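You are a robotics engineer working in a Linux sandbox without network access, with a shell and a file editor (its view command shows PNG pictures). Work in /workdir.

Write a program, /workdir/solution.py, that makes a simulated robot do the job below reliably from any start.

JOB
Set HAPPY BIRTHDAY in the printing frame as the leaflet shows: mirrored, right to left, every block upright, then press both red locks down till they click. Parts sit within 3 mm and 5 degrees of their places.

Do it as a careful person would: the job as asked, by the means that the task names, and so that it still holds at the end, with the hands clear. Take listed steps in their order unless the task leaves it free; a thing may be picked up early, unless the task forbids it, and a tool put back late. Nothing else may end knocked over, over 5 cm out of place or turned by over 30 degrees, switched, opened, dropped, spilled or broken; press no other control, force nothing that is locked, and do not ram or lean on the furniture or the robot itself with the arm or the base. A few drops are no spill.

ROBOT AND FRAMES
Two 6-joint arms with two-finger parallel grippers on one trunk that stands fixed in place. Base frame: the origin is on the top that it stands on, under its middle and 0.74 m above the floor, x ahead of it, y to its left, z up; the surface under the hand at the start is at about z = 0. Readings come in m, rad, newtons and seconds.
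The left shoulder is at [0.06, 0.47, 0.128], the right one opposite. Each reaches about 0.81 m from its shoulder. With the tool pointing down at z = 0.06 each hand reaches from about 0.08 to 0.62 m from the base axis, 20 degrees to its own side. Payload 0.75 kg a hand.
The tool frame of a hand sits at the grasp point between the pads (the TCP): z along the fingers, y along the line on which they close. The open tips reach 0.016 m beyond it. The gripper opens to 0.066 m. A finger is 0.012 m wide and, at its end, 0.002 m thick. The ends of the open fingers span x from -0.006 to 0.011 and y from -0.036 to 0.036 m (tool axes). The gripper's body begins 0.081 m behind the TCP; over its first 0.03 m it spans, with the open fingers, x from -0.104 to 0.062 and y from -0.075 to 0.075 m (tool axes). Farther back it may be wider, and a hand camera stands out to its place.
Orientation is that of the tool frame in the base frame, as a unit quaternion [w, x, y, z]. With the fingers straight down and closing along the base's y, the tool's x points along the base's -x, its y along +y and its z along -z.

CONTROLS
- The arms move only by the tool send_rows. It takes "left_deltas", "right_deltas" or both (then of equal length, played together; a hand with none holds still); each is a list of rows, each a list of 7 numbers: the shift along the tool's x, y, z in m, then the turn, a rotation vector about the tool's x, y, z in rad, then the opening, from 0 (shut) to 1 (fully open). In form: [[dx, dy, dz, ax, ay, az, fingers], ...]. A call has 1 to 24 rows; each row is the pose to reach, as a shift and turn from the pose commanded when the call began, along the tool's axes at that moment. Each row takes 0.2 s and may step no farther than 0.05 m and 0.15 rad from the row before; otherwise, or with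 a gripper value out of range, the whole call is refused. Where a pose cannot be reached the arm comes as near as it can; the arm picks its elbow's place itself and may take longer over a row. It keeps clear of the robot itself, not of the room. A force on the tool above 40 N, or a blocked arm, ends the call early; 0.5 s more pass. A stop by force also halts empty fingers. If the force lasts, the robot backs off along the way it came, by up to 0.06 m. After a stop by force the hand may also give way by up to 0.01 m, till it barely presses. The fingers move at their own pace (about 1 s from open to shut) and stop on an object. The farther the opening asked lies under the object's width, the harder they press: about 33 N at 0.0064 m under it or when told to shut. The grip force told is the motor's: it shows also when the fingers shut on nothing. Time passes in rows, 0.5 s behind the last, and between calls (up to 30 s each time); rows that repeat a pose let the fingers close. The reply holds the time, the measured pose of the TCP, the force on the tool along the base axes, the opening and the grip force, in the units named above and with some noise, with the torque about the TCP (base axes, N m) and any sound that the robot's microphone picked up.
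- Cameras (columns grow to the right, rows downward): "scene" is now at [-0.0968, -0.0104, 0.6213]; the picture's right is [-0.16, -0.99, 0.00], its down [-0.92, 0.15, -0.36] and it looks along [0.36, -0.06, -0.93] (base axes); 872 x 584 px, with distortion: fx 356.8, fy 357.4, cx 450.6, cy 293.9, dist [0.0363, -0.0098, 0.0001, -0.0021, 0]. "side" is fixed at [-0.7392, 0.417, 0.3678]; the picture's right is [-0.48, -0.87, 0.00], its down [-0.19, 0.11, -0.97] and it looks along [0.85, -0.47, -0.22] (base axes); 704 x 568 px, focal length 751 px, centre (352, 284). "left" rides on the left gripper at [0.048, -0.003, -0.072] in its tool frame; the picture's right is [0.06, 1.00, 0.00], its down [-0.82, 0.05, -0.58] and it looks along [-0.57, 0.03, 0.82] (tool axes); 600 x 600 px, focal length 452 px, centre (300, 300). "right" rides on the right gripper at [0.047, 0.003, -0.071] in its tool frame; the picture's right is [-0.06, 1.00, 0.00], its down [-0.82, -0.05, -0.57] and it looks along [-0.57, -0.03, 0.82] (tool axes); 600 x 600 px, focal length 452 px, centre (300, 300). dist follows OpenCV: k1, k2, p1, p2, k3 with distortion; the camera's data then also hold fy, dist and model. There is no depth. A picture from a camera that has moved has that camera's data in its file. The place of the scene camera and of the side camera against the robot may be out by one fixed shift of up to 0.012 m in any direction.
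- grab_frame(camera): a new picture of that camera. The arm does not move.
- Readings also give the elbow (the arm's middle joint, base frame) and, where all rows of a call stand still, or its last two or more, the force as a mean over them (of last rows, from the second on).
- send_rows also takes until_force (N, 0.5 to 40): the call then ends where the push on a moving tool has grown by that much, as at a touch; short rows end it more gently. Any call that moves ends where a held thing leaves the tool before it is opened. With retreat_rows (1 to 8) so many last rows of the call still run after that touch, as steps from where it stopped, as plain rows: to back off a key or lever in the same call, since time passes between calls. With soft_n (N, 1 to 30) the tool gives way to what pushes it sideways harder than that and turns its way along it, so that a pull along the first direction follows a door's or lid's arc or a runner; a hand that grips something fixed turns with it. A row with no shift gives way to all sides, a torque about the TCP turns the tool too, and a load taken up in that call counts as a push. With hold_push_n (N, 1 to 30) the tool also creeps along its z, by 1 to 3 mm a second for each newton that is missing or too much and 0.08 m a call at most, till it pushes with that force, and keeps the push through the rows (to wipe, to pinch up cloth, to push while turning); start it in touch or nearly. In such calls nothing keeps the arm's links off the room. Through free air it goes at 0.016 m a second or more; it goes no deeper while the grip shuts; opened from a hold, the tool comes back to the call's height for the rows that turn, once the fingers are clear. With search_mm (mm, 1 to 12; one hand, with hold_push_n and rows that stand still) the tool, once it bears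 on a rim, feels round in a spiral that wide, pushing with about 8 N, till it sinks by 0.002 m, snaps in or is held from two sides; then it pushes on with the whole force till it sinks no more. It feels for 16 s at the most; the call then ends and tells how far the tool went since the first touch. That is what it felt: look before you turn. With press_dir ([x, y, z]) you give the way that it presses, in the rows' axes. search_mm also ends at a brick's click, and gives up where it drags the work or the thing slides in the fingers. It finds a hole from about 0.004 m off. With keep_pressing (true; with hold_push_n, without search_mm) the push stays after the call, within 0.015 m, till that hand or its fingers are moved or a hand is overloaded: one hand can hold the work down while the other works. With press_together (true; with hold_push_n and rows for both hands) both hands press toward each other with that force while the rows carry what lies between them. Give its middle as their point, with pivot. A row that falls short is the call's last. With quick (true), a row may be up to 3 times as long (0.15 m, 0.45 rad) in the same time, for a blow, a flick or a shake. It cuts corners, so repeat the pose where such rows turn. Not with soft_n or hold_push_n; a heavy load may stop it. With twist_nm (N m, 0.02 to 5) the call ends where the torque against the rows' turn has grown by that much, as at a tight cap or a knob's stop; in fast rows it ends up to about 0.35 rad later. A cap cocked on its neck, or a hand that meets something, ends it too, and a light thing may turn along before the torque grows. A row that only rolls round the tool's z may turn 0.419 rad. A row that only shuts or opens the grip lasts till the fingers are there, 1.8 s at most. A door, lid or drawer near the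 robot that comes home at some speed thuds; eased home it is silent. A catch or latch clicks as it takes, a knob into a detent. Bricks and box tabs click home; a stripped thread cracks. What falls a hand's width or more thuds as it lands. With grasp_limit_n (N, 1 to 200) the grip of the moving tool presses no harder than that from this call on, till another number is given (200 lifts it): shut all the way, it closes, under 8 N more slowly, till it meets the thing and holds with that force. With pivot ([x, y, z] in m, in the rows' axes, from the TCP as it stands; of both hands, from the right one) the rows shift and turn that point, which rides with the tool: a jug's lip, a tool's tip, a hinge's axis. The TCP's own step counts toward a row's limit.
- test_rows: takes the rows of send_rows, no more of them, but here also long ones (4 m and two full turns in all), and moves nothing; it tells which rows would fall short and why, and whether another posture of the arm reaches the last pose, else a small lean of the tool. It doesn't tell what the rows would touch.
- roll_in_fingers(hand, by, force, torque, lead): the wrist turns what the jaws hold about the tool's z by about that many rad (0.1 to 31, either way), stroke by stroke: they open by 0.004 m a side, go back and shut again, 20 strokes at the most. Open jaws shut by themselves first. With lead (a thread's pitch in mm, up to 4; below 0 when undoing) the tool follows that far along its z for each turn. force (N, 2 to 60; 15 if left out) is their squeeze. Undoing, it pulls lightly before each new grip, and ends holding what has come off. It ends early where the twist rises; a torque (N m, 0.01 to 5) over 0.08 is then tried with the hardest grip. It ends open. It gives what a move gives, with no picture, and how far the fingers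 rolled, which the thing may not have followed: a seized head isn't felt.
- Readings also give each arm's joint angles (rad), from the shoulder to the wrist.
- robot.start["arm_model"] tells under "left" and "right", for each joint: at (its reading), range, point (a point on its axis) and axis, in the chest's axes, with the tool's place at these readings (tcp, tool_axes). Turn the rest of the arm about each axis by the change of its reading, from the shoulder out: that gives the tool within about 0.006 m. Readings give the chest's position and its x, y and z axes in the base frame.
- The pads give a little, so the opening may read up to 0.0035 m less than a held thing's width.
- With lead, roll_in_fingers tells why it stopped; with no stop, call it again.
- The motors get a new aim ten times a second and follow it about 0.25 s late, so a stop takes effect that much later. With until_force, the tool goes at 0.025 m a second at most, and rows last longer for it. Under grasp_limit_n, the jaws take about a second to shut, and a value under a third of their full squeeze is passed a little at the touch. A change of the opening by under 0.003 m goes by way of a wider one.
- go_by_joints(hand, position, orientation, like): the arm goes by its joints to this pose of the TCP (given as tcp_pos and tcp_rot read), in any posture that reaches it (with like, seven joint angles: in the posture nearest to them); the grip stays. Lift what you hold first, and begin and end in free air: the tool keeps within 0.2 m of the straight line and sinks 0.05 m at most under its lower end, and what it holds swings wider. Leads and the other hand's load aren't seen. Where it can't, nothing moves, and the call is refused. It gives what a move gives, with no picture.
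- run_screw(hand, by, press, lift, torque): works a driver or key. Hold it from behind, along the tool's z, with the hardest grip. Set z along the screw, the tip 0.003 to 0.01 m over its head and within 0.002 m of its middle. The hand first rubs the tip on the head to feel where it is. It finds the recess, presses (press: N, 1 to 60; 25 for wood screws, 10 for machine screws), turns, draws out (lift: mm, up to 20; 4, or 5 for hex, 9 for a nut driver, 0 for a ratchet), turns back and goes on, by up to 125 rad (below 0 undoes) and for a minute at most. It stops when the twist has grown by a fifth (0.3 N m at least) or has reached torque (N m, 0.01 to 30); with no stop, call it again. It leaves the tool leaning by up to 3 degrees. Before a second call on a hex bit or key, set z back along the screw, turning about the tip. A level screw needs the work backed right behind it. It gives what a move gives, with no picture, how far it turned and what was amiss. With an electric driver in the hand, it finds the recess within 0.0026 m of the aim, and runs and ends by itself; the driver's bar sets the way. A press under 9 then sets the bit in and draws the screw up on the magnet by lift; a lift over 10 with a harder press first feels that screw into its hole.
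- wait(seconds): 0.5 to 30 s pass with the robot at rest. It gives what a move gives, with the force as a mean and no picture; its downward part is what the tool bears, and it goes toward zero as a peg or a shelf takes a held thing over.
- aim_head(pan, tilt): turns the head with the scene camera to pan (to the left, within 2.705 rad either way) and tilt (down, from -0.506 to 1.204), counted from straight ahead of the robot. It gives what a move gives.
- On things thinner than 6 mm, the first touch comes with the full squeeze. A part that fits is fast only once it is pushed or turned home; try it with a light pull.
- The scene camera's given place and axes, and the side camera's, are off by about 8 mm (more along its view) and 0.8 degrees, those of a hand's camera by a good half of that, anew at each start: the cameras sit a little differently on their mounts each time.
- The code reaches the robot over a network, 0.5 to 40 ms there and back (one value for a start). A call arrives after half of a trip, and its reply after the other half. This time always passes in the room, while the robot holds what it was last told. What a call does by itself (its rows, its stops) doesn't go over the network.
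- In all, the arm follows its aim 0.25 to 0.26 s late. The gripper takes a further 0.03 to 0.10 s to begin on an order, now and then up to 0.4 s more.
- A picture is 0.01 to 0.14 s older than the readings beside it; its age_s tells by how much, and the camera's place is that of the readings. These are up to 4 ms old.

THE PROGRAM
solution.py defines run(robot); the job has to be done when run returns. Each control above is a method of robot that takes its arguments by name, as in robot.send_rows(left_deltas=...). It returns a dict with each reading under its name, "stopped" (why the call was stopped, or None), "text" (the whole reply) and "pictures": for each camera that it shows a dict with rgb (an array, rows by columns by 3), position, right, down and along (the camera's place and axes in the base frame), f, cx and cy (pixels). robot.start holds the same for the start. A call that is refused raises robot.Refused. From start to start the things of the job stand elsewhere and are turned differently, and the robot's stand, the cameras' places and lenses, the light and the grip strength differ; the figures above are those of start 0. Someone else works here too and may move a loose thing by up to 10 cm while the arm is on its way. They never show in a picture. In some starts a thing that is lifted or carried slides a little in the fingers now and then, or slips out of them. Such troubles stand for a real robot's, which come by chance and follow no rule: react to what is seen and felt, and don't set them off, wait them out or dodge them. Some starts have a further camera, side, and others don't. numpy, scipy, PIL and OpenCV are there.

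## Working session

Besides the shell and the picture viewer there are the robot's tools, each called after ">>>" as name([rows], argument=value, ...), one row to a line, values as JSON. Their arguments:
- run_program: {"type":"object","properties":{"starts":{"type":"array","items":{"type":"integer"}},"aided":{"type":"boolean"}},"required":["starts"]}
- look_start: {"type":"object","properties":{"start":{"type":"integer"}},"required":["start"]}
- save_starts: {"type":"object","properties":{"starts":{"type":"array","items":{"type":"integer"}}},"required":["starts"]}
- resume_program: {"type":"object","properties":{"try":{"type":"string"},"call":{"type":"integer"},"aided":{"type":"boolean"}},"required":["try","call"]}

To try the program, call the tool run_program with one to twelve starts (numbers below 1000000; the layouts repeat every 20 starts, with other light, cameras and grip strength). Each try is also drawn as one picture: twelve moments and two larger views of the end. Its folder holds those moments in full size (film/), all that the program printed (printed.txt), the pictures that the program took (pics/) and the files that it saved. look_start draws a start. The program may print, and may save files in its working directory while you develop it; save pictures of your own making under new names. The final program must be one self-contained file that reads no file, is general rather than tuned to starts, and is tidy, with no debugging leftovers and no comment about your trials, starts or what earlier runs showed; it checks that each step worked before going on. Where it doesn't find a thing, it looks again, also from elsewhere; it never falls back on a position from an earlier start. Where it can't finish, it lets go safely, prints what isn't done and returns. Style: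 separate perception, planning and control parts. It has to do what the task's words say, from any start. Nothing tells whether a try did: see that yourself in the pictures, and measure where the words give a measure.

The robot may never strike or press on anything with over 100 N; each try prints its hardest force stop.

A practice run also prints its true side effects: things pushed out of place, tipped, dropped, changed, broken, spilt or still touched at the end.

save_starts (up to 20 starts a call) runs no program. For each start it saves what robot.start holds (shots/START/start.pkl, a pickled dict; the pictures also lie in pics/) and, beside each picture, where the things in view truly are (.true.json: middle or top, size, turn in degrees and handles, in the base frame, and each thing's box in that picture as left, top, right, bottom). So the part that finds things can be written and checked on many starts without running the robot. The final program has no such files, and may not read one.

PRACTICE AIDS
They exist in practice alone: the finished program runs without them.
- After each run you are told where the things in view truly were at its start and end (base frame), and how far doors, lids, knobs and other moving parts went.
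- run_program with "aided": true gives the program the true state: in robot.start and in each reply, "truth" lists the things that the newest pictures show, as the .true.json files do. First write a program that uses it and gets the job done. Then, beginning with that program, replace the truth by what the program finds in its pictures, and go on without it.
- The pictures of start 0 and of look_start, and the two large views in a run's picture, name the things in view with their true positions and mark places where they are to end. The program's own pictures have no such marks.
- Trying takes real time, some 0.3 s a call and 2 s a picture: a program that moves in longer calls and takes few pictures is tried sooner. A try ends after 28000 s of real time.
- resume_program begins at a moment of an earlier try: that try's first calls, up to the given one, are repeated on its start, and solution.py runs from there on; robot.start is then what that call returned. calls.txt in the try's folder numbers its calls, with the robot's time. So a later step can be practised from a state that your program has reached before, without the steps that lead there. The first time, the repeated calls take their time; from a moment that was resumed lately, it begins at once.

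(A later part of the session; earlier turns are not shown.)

View /workdir/v/a.png

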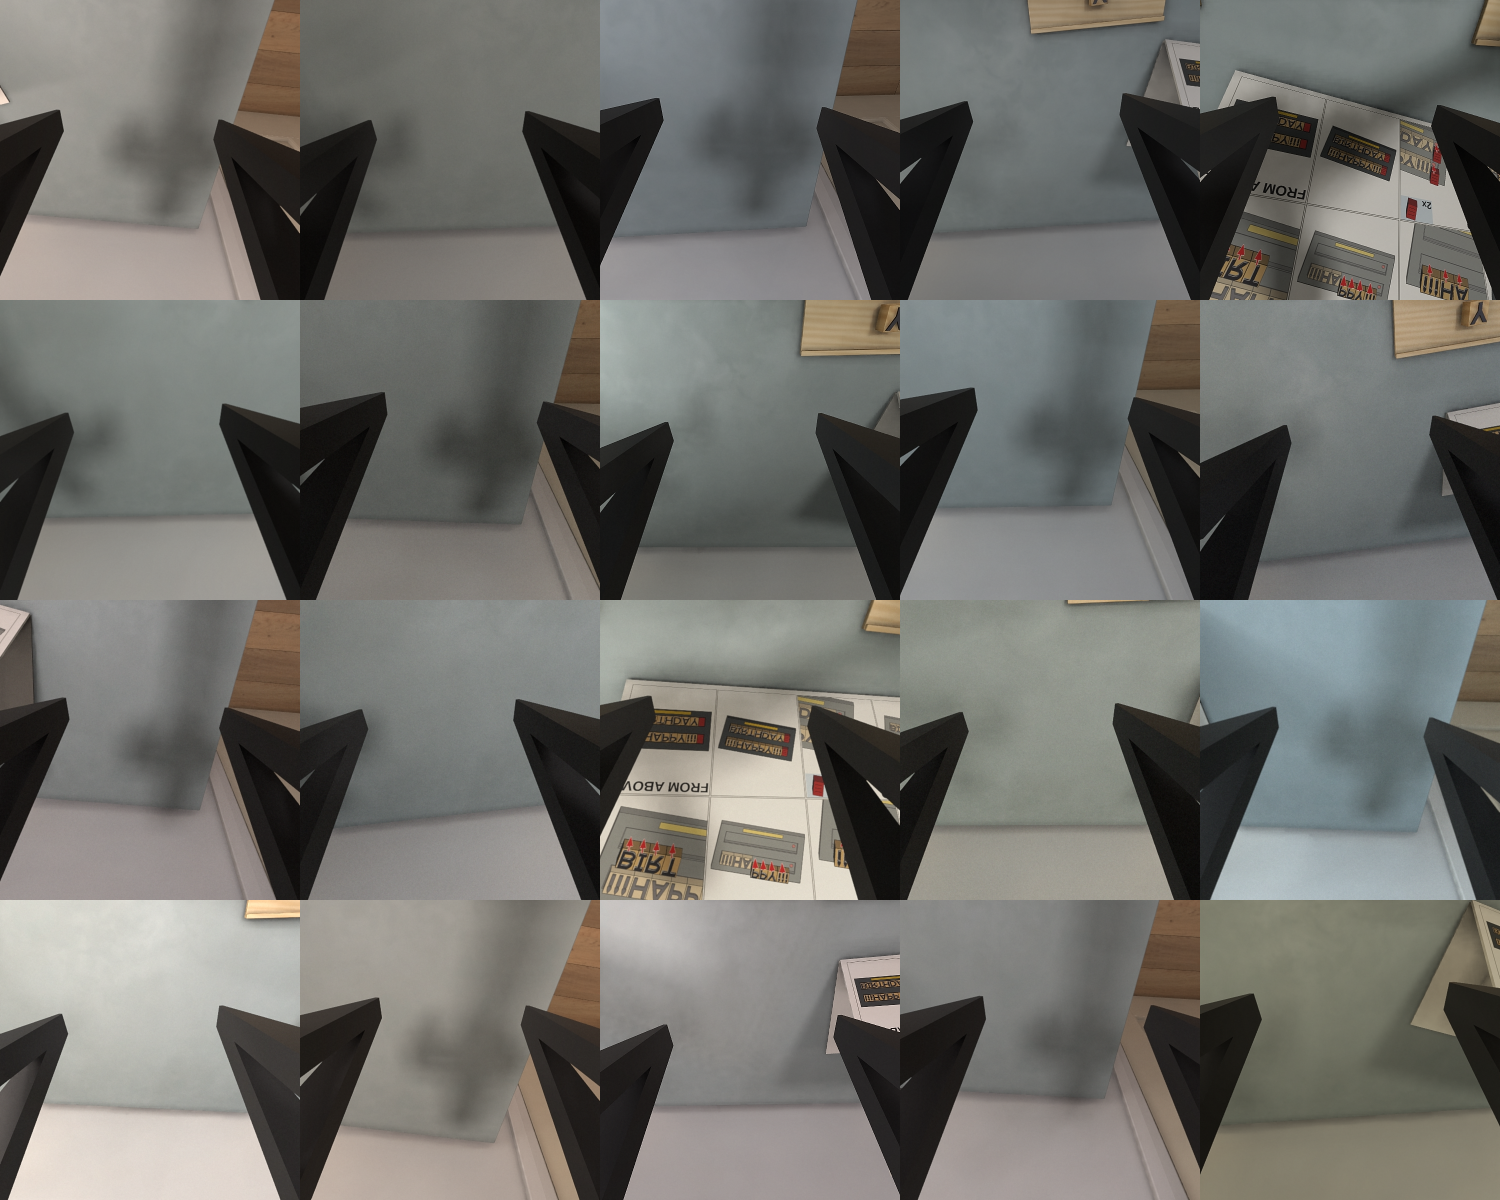

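View /workdir/v/b.png

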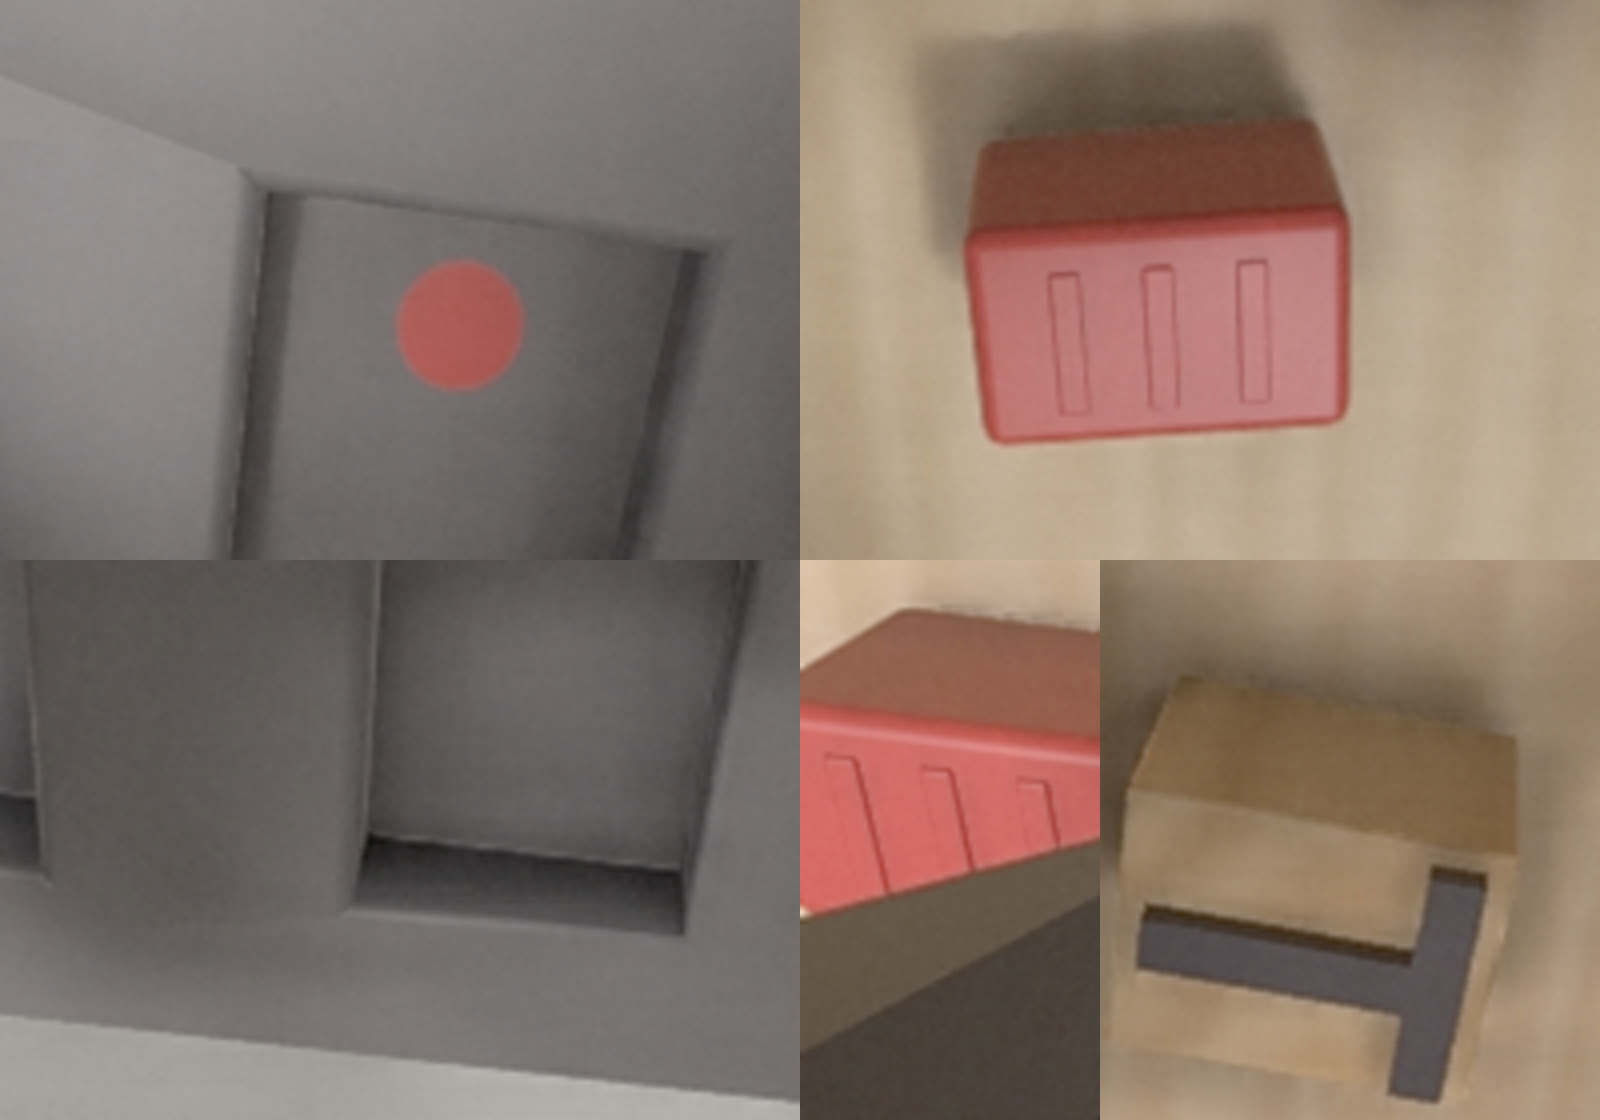

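```bash
cd /workdir; cat > t2.py <<'EOF'
import numpy as np,cv2,json
from scipy.spatial.transform import Rotation as Rot
np.set_printoptions(precision=3,suppress=True,linewidth=200)
K=np.array([[451.5,0,299.5],[0,451.5,299.5],[0,0,1]])
im=cv2.imread('runs/002_start0/pics/009_left.png');j=json.load(open('runs/002_start0/pics/009_left.json'))
P=np.array([[-58,105,17],[58,105,17],[-58,-105,17],[58,-105,17.]]);u=np.array([[140.5,17],[520,71],[169.5,459.5],[376,481.]])
ok,r,t=cv2.solvePnP(P,u,K,None,flags=cv2.SOLVEPNP_IPPE);r,t=cv2.solvePnPRefineLM(P,u,K,None,r,t)
print(cv2.projectPoints(P,r,t,K,None)[0].reshape(-1,2)-u)
R=cv2.Rodrigues(r)[0];C=-R.T@t.ravel();print(C,R,j)
Rz=Rot.from_euler('z',-1,degrees=True).as_matrix()
print('cam true',Rz@C+[161,1,0], np.degrees(Rot.from_matrix(Rz@R.T@np.array([j['right'],j['down'],j['along']])).as_rotvec()))
s=7
Y,X=np.meshgrid(np.arange(115,-115,-1/s),np.arange(65,-65,-1/s))
pts=np.stack([X,Y,np.full_like(X,17)],-1)@R.T+t.ravel();uv=(pts@K.T);uv=(uv[...,:2]/uv[...,2:]).astype(np.float32)
o=cv2.remap(im,uv[...,0],uv[...,1],cv2.INTER_CUBIC);o=np.clip(o*1.7,0,255).astype(np.uint8)
for y in range(-110,111,10):
    c=int((115-y)*s);cv2.line(o,(c,0),(c,25),(0,0,255));cv2.putText(o,str(y),(c-10,38),0,.4,(0,0,255))
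for x in range(-60,61,5):
    c=int((65-x)*s);cv2.line(o,(0,c),(25,c),(0,0,255));cv2.putText(o,str(x),(28,c+4),0,.4,(0,0,255))
cv2.imwrite('v/a.png',o)
EOF
python3 t2.py
```

```text
[[ 71.245  17.365]
 [-71.11   -9.507]
 [  7.042 -31.603]
 [  1.06  -20.076]]
[ 15.881  24.069 254.251] [[ 0.988  0.132 -0.08 ]
 [ 0.144 -0.974  0.173]
 [-0.056 -0.182 -0.982]] {'position': [0.154, 0.1112, 0.1716], 'right': [0.9985, 0.0549, -0.0042], 'down': [0.0479, -0.8292, 0.5568], 'along': [0.0271, -0.5562, -0.8307], 'f': 451.5, 'cx': 300.0, 'cy': 300.0, 'age_s': 0.043}
cam true [177.298  24.789 254.251] [23.386  6.327  2.411]
```

View /workdir/v/a.png

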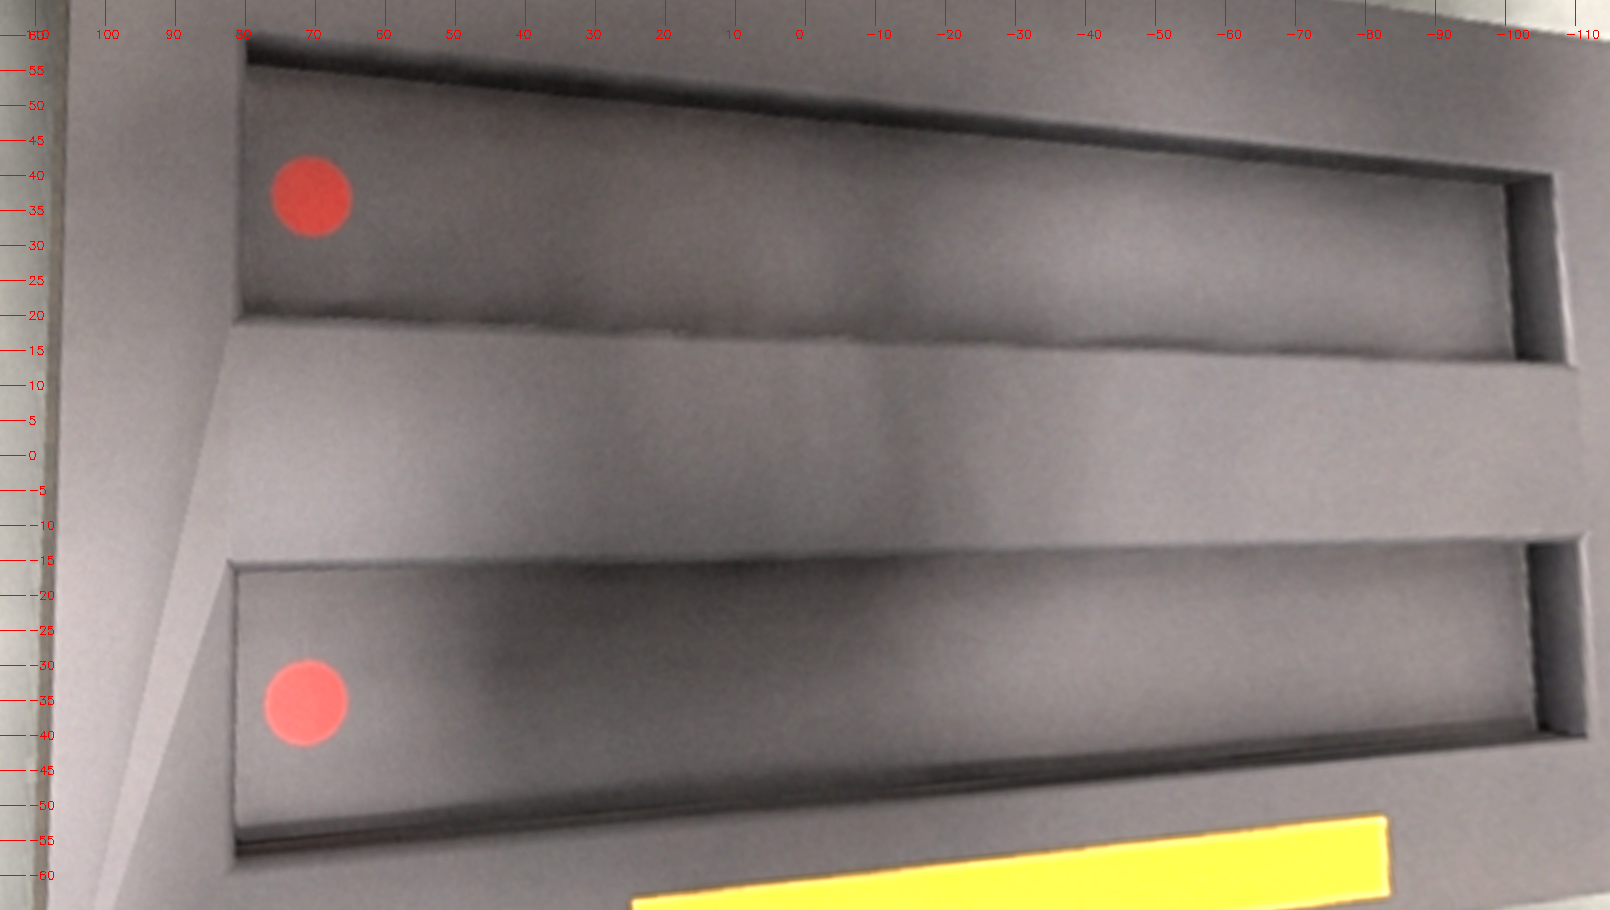

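```bash
cd /workdir; python3 - <<'EOF'
s=open('t2.py').read()
s=s.replace("ok,r,t=cv2.solvePnP(P,u,K,None,flags=cv2.SOLVEPNP_IPPE);r,t=cv2.solvePnPRefineLM(P,u,K,None,r,t)",
"""from scipy.optimize import least_squares
R0=np.array([j['right'],j['down'],j['along']]);x0=np.r_[cv2.Rodrigues(R0)[0].ravel(),-R0@(np.array(j['position'])*1000-[161,1,0])]
x=least_squares(lambda x:(cv2.projectPoints(P,x[:3],x[3:],K,None)[0].reshape(-1,2)-u).ravel(),x0).x;r,t=x[:3],x[3:]""")
open('t2.py','w').write(s)
EOF
python3 t2.py
```

```text
[[ 0.075  0.355]
 [ 0.184 -0.419]
 [ 0.09   0.055]
 [-0.573  0.042]]
[ -6.13  115.997 173.684] [[ 0.992  0.118 -0.035]
 [ 0.118 -0.824  0.555]
 [ 0.037 -0.555 -0.831]] {'position': [0.154, 0.1112, 0.1716], 'right': [0.9985, 0.0549, -0.0042], 'down': [0.0479, -0.8292, 0.5568], 'along': [0.0271, -0.5562, -0.8307], 'f': 451.5, 'cx': 300.0, 'cy': 300.0, 'age_s': 0.043}
cam true [156.896 117.086 173.684] [-0.027  1.762  2.66 ]
```

View /workdir/v/a.png

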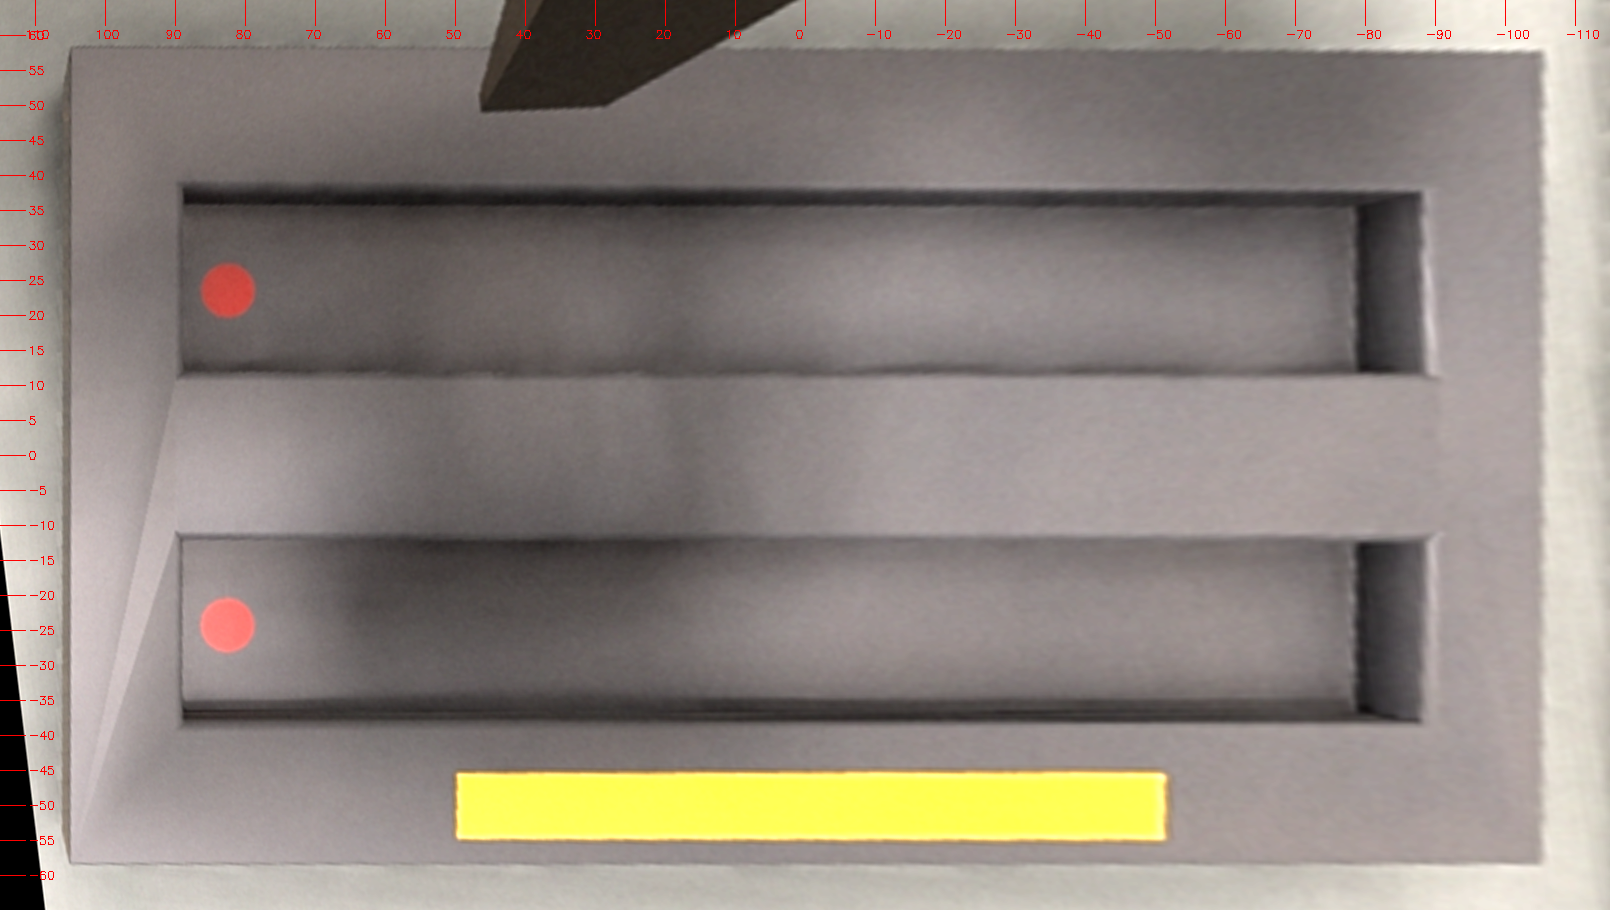

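```bash
cd /workdir; cat > explore_lib.py <<'EOF'
import numpy as np, pickle, time
from scipy.spatial.transform import Rotation as Rot
np.set_printoptions(precision=4,suppress=True,linewidth=200)
LOG=[]
def q2R(q): return Rot.from_quat([q[1],q[2],q[3],q[0]]).as_matrix()
def down(yaw,tilt=0):
    return Rot.from_euler('z',yaw,degrees=True).as_matrix()@np.diag([-1.,1,-1])@Rot.from_euler('y',tilt,degrees=True).as_matrix()
class Arm:
    def __init__(s,robot,side):
        s.r=robot;s.side=side;s.p=np.array(robot.start[side+'_tcp_pos']);s.R=down(0);s.g=1.
    def go(s,p,R=None,g=None,step=0.04,hold=0,tag='',**kw):
        g=s.g if g is None else g; R=s.R if R is None else R
        d=s.R.T@(np.array(p)-s.p); w=Rot.from_matrix(s.R.T@R).as_rotvec()
        n=int(max(1,np.ceil(np.linalg.norm(d)/step),np.ceil(np.linalg.norm(w)/0.13)))
        rows=[list(d*k/n)+list(w*k/n)+[g] for k in range(1,n+1)]
        rows+=[rows[-1]]*hold
        r=s.r.send_rows(**{s.side+'_deltas':rows},**kw)
        s.p=np.array(p);s.R=R;s.g=g;s.last={k:v for k,v in r.items() if k not in('pictures','truth')}
        LOG.append(dict(kind='move',side=s.side,p=s.p,R=R,g=g,r=s.last,tag=tag))
        return r
    def wait(s,t,tag=''):
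        r=s.r.wait(seconds=t);s.last={k:v for k,v in r.items() if k not in('pictures','truth')}
        LOG.append(dict(kind='wait',side=s.side,p=s.p,R=s.R,g=s.g,r=s.last,tag=tag))
    def look(s,tag=''):
        t=time.time();r=s.r.grab_frame(camera=s.side)
        LOG.append(dict(kind='pic',side=s.side,p=s.p,R=s.R,g=s.g,r=s.last,tag=tag,pic=r['pictures'][s.side],dt=time.time()-t))
EOF
cat explore_lib.py - > solution.py <<'EOF'
def run(robot):
    rng=np.random.default_rng(1)
    truth=robot.start['truth'];print(type(truth))
    things=truth['things'] if isinstance(truth,dict) else truth
    LOG.append(dict(kind='start',r={k:v for k,v in robot.start.items()}))
    for side,sg in (('left',1),('right',-1)):
        A=Arm(robot,side);Y=-90*sg
        A.go([0.3,0.45*sg,0.22],down(0),hold=1)
        for g in (1,0.7,0.38,0.15):
            A.go(A.p,g=g,hold=1);A.look('fing')
        A.go([0.2,0.25*sg,0.17],down(Y),g=1,hold=1)
        A.go([0.15,0.29*sg,0.17],down(Y),hold=1);A.look('tray')
        bl=[t for t in things if 'block' in t['name'] and t['centre'][1]*sg>0]
        pos=[(t['name'],t['centre']) for t in bl]
        pos+=[('lock',[0.055,0.18,0]),('letter e',[0.175,0.18,0]),('letter l',[0.235,0.24,0])] if sg>0 else [('lock',[0.12,-0.295,0])]
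        for n,c in pos:
            A.go([c[0]+0.005*sg,c[1]+0.002*sg,0.068],down(Y),hold=1);A.look(n)
        for k in range(14):
            p=[0.16+rng.uniform(-.04,.04),0.02*sg+rng.uniform(-.07,.07),rng.uniform(0.05,0.14)]
            A.go(p,down(Y+rng.uniform(-20,20),rng.uniform(-10,10)),hold=1);A.look('frame')
        p0=np.array([0.16,0.03*sg,0.07])
        A.go(p0,down(Y),hold=1,tag='step');A.look('frame_step')
        for k in range(4):A.wait(1,tag='step')
        for ax in range(3):
            for d in (2,4,6,8,10,12,10,8,6,4,2,0,-2,-4,-6):
                p=p0.copy();p[ax]+=d/1000;A.go(p,tag='step%d'%ax)
                if d in(12,-6):A.look('frame_step')
            A.go(p0,tag='step');A.look('frame_step')
        A.go([0.2,0.3*sg,0.2],down(Y))
    pickle.dump(LOG,open('log.pkl','wb'))
EOF
```

```text
(no output)
```

>>> run_program(starts=[0,3], aided=true)

```text
start 0: the program ran to its end; ended at 177 s after 246 calls; force stops 0; side effects: none; picture: runs/003_start0/film.png
truly, at the start (base frame, m): printing frame middle [0.161, 0.001, 0.009], turned -91.0 degrees; candle ornament block middle [0.12, -0.235, 0.02], turned -90.0 degrees; letter h block middle [0.18, -0.175, 0.02], turned -88.0 degrees; letter a block middle [0.175, 0.239, 0.02], turned -93.0 degrees; letter p block middle [0.06, -0.175, 0.02], turned -94.0 degrees; letter p block middle [0.06, -0.295, 0.02], turned -87.0 degrees; letter y block middle [0.24, -0.235, 0.02], turned -88.0 degrees; candle ornament block middle [0.115, 0.3, 0.02], turned -91.0 degrees; letter b block middle [0.055, 0.301, 0.02], turned -87.0 degrees; letter i block middle [0.115, 0.24, 0.02], turned -90.0 degrees; letter r block middle [0.12, -0.175, 0.02], turned -84.0 degrees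; letter t block middle [0.114, 0.18, 0.02], turned -94.0 degrees; letter h block middle [0.18, -0.235, 0.02], turned -89.0 degrees; letter d block middle [0.175, 0.299, 0.02], turned -91.0 degrees; letter a block middle [0.06, -0.235, 0.02], turned -92.0 degrees; letter y block middle [0.055, 0.241, 0.02], turned -90.0 degrees
truly, at the end (base frame, m): printing frame middle [0.161, 0.001, 0.009], turned -91.0 degrees; candle ornament block middle [0.12, -0.235, 0.02], turned -90.0 degrees; letter h block middle [0.18, -0.175, 0.02], turned -88.0 degrees; letter a block middle [0.175, 0.239, 0.02], turned -93.0 degrees; letter p block middle [0.06, -0.175, 0.02], turned -94.0 degrees; letter p block middle [0.06, -0.295, 0.02], turned -87.0 degrees; letter y block middle [0.24, -0.235, 0.02], turned -88.0 degrees; candle ornament block middle [0.115, 0.3, 0.02], turned -91.0 degrees; letter b block middle [0.055, 0.301, 0.02], turned -87.0 degrees; letter i block middle [0.115, 0.24, 0.02], turned -90.0 degrees; letter r block middle [0.12, -0.175, 0.02], turned -84.0 degrees; letter t block middle [0.114, 0.18, 0.02], turned -94.0 degrees; letter h block middle [0.18, -0.235, 0.02], turned -89.0 degrees; letter d block middle [0.175, 0.299, 0.02], turned -91.0 degrees; letter a block middle [0.06, -0.235, 0.02], turned -92.0 degrees; letter y block middle [0.055, 0.241, 0.02], turned -90.0 degrees
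<class 'list'>

start 3: the program ran to its end; ended at 173 s after 246 calls; force stops 0; side effects: none; picture: runs/003_start3/film.png
truly, at the start (base frame, m): printing frame middle [0.156, 0.001, 0.009], turned -97.0 degrees; candle ornament block middle [0.12, -0.235, 0.02], turned -90.0 degrees; letter h block middle [0.18, -0.175, 0.02], turned -88.0 degrees; letter a block middle [0.18, 0.235, 0.02], turned -93.0 degrees; letter p block middle [0.06, -0.175, 0.02], turned -94.0 degrees; letter p block middle [0.06, -0.295, 0.02], turned -87.0 degrees; letter y block middle [0.24, -0.235, 0.02], turned -88.0 degrees; candle ornament block middle [0.12, 0.295, 0.02], turned -90.0 degrees; letter b block middle [0.06, 0.295, 0.02], turned -86.0 degrees; letter i block middle [0.12, 0.235, 0.02], turned -89.0 degrees; letter r block middle [0.12, -0.175, 0.02], turned -84.0 degrees; letter t block middle [0.12, 0.175, 0.02], turned -94.0 degrees; letter h block middle [0.18, -0.235, 0.02], turned -89.0 degrees; letter d block middle [0.18, 0.295, 0.02], turned -90.0 degrees; letter a block middle [0.06, -0.235, 0.02], turned -92.0 degrees; letter y block middle [0.06, 0.235, 0.02], turned -89.0 degrees
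truly, at the end (base frame, m): printing frame middle [0.156, 0.001, 0.009], turned -97.0 degrees; candle ornament block middle [0.12, -0.235, 0.02], turned -90.0 degrees; letter h block middle [0.18, -0.175, 0.02], turned -88.0 degrees; letter a block middle [0.18, 0.235, 0.02], turned -93.0 degrees; letter p block middle [0.06, -0.175, 0.02], turned -94.0 degrees; letter p block middle [0.06, -0.295, 0.02], turned -87.0 degrees; letter y block middle [0.24, -0.235, 0.02], turned -88.0 degrees; candle ornament block middle [0.12, 0.295, 0.02], turned -90.0 degrees; letter b block middle [0.06, 0.295, 0.02], turned -86.0 degrees; letter i block middle [0.12, 0.235, 0.02], turned -89.0 degrees; letter r block middle [0.12, -0.175, 0.02], turned -84.0 degrees; letter t block middle [0.12, 0.175, 0.02], turned -94.0 degrees; letter h block middle [0.18, -0.235, 0.02], turned -89.0 degrees; letter d block middle [0.18, 0.295, 0.02], turned -90.0 degrees; letter a block middle [0.06, -0.235, 0.02], turned -92.0 degrees; letter y block middle [0.06, 0.235, 0.02], turned -89.0 degrees
<class 'list'>
```

```bash
cd /workdir; ls runs runs/*start3; df -h /workdir
```

```text
runs:
002_start0
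003_start0
003_start3

runs/003_start3:
calls.txt
film
film.png
log.pkl
pics
printed.txt
solution.py
Filesystem      Size  Used Avail Use% Mounted on
/dev/vda        252G  1.8G   80G   3% /
```

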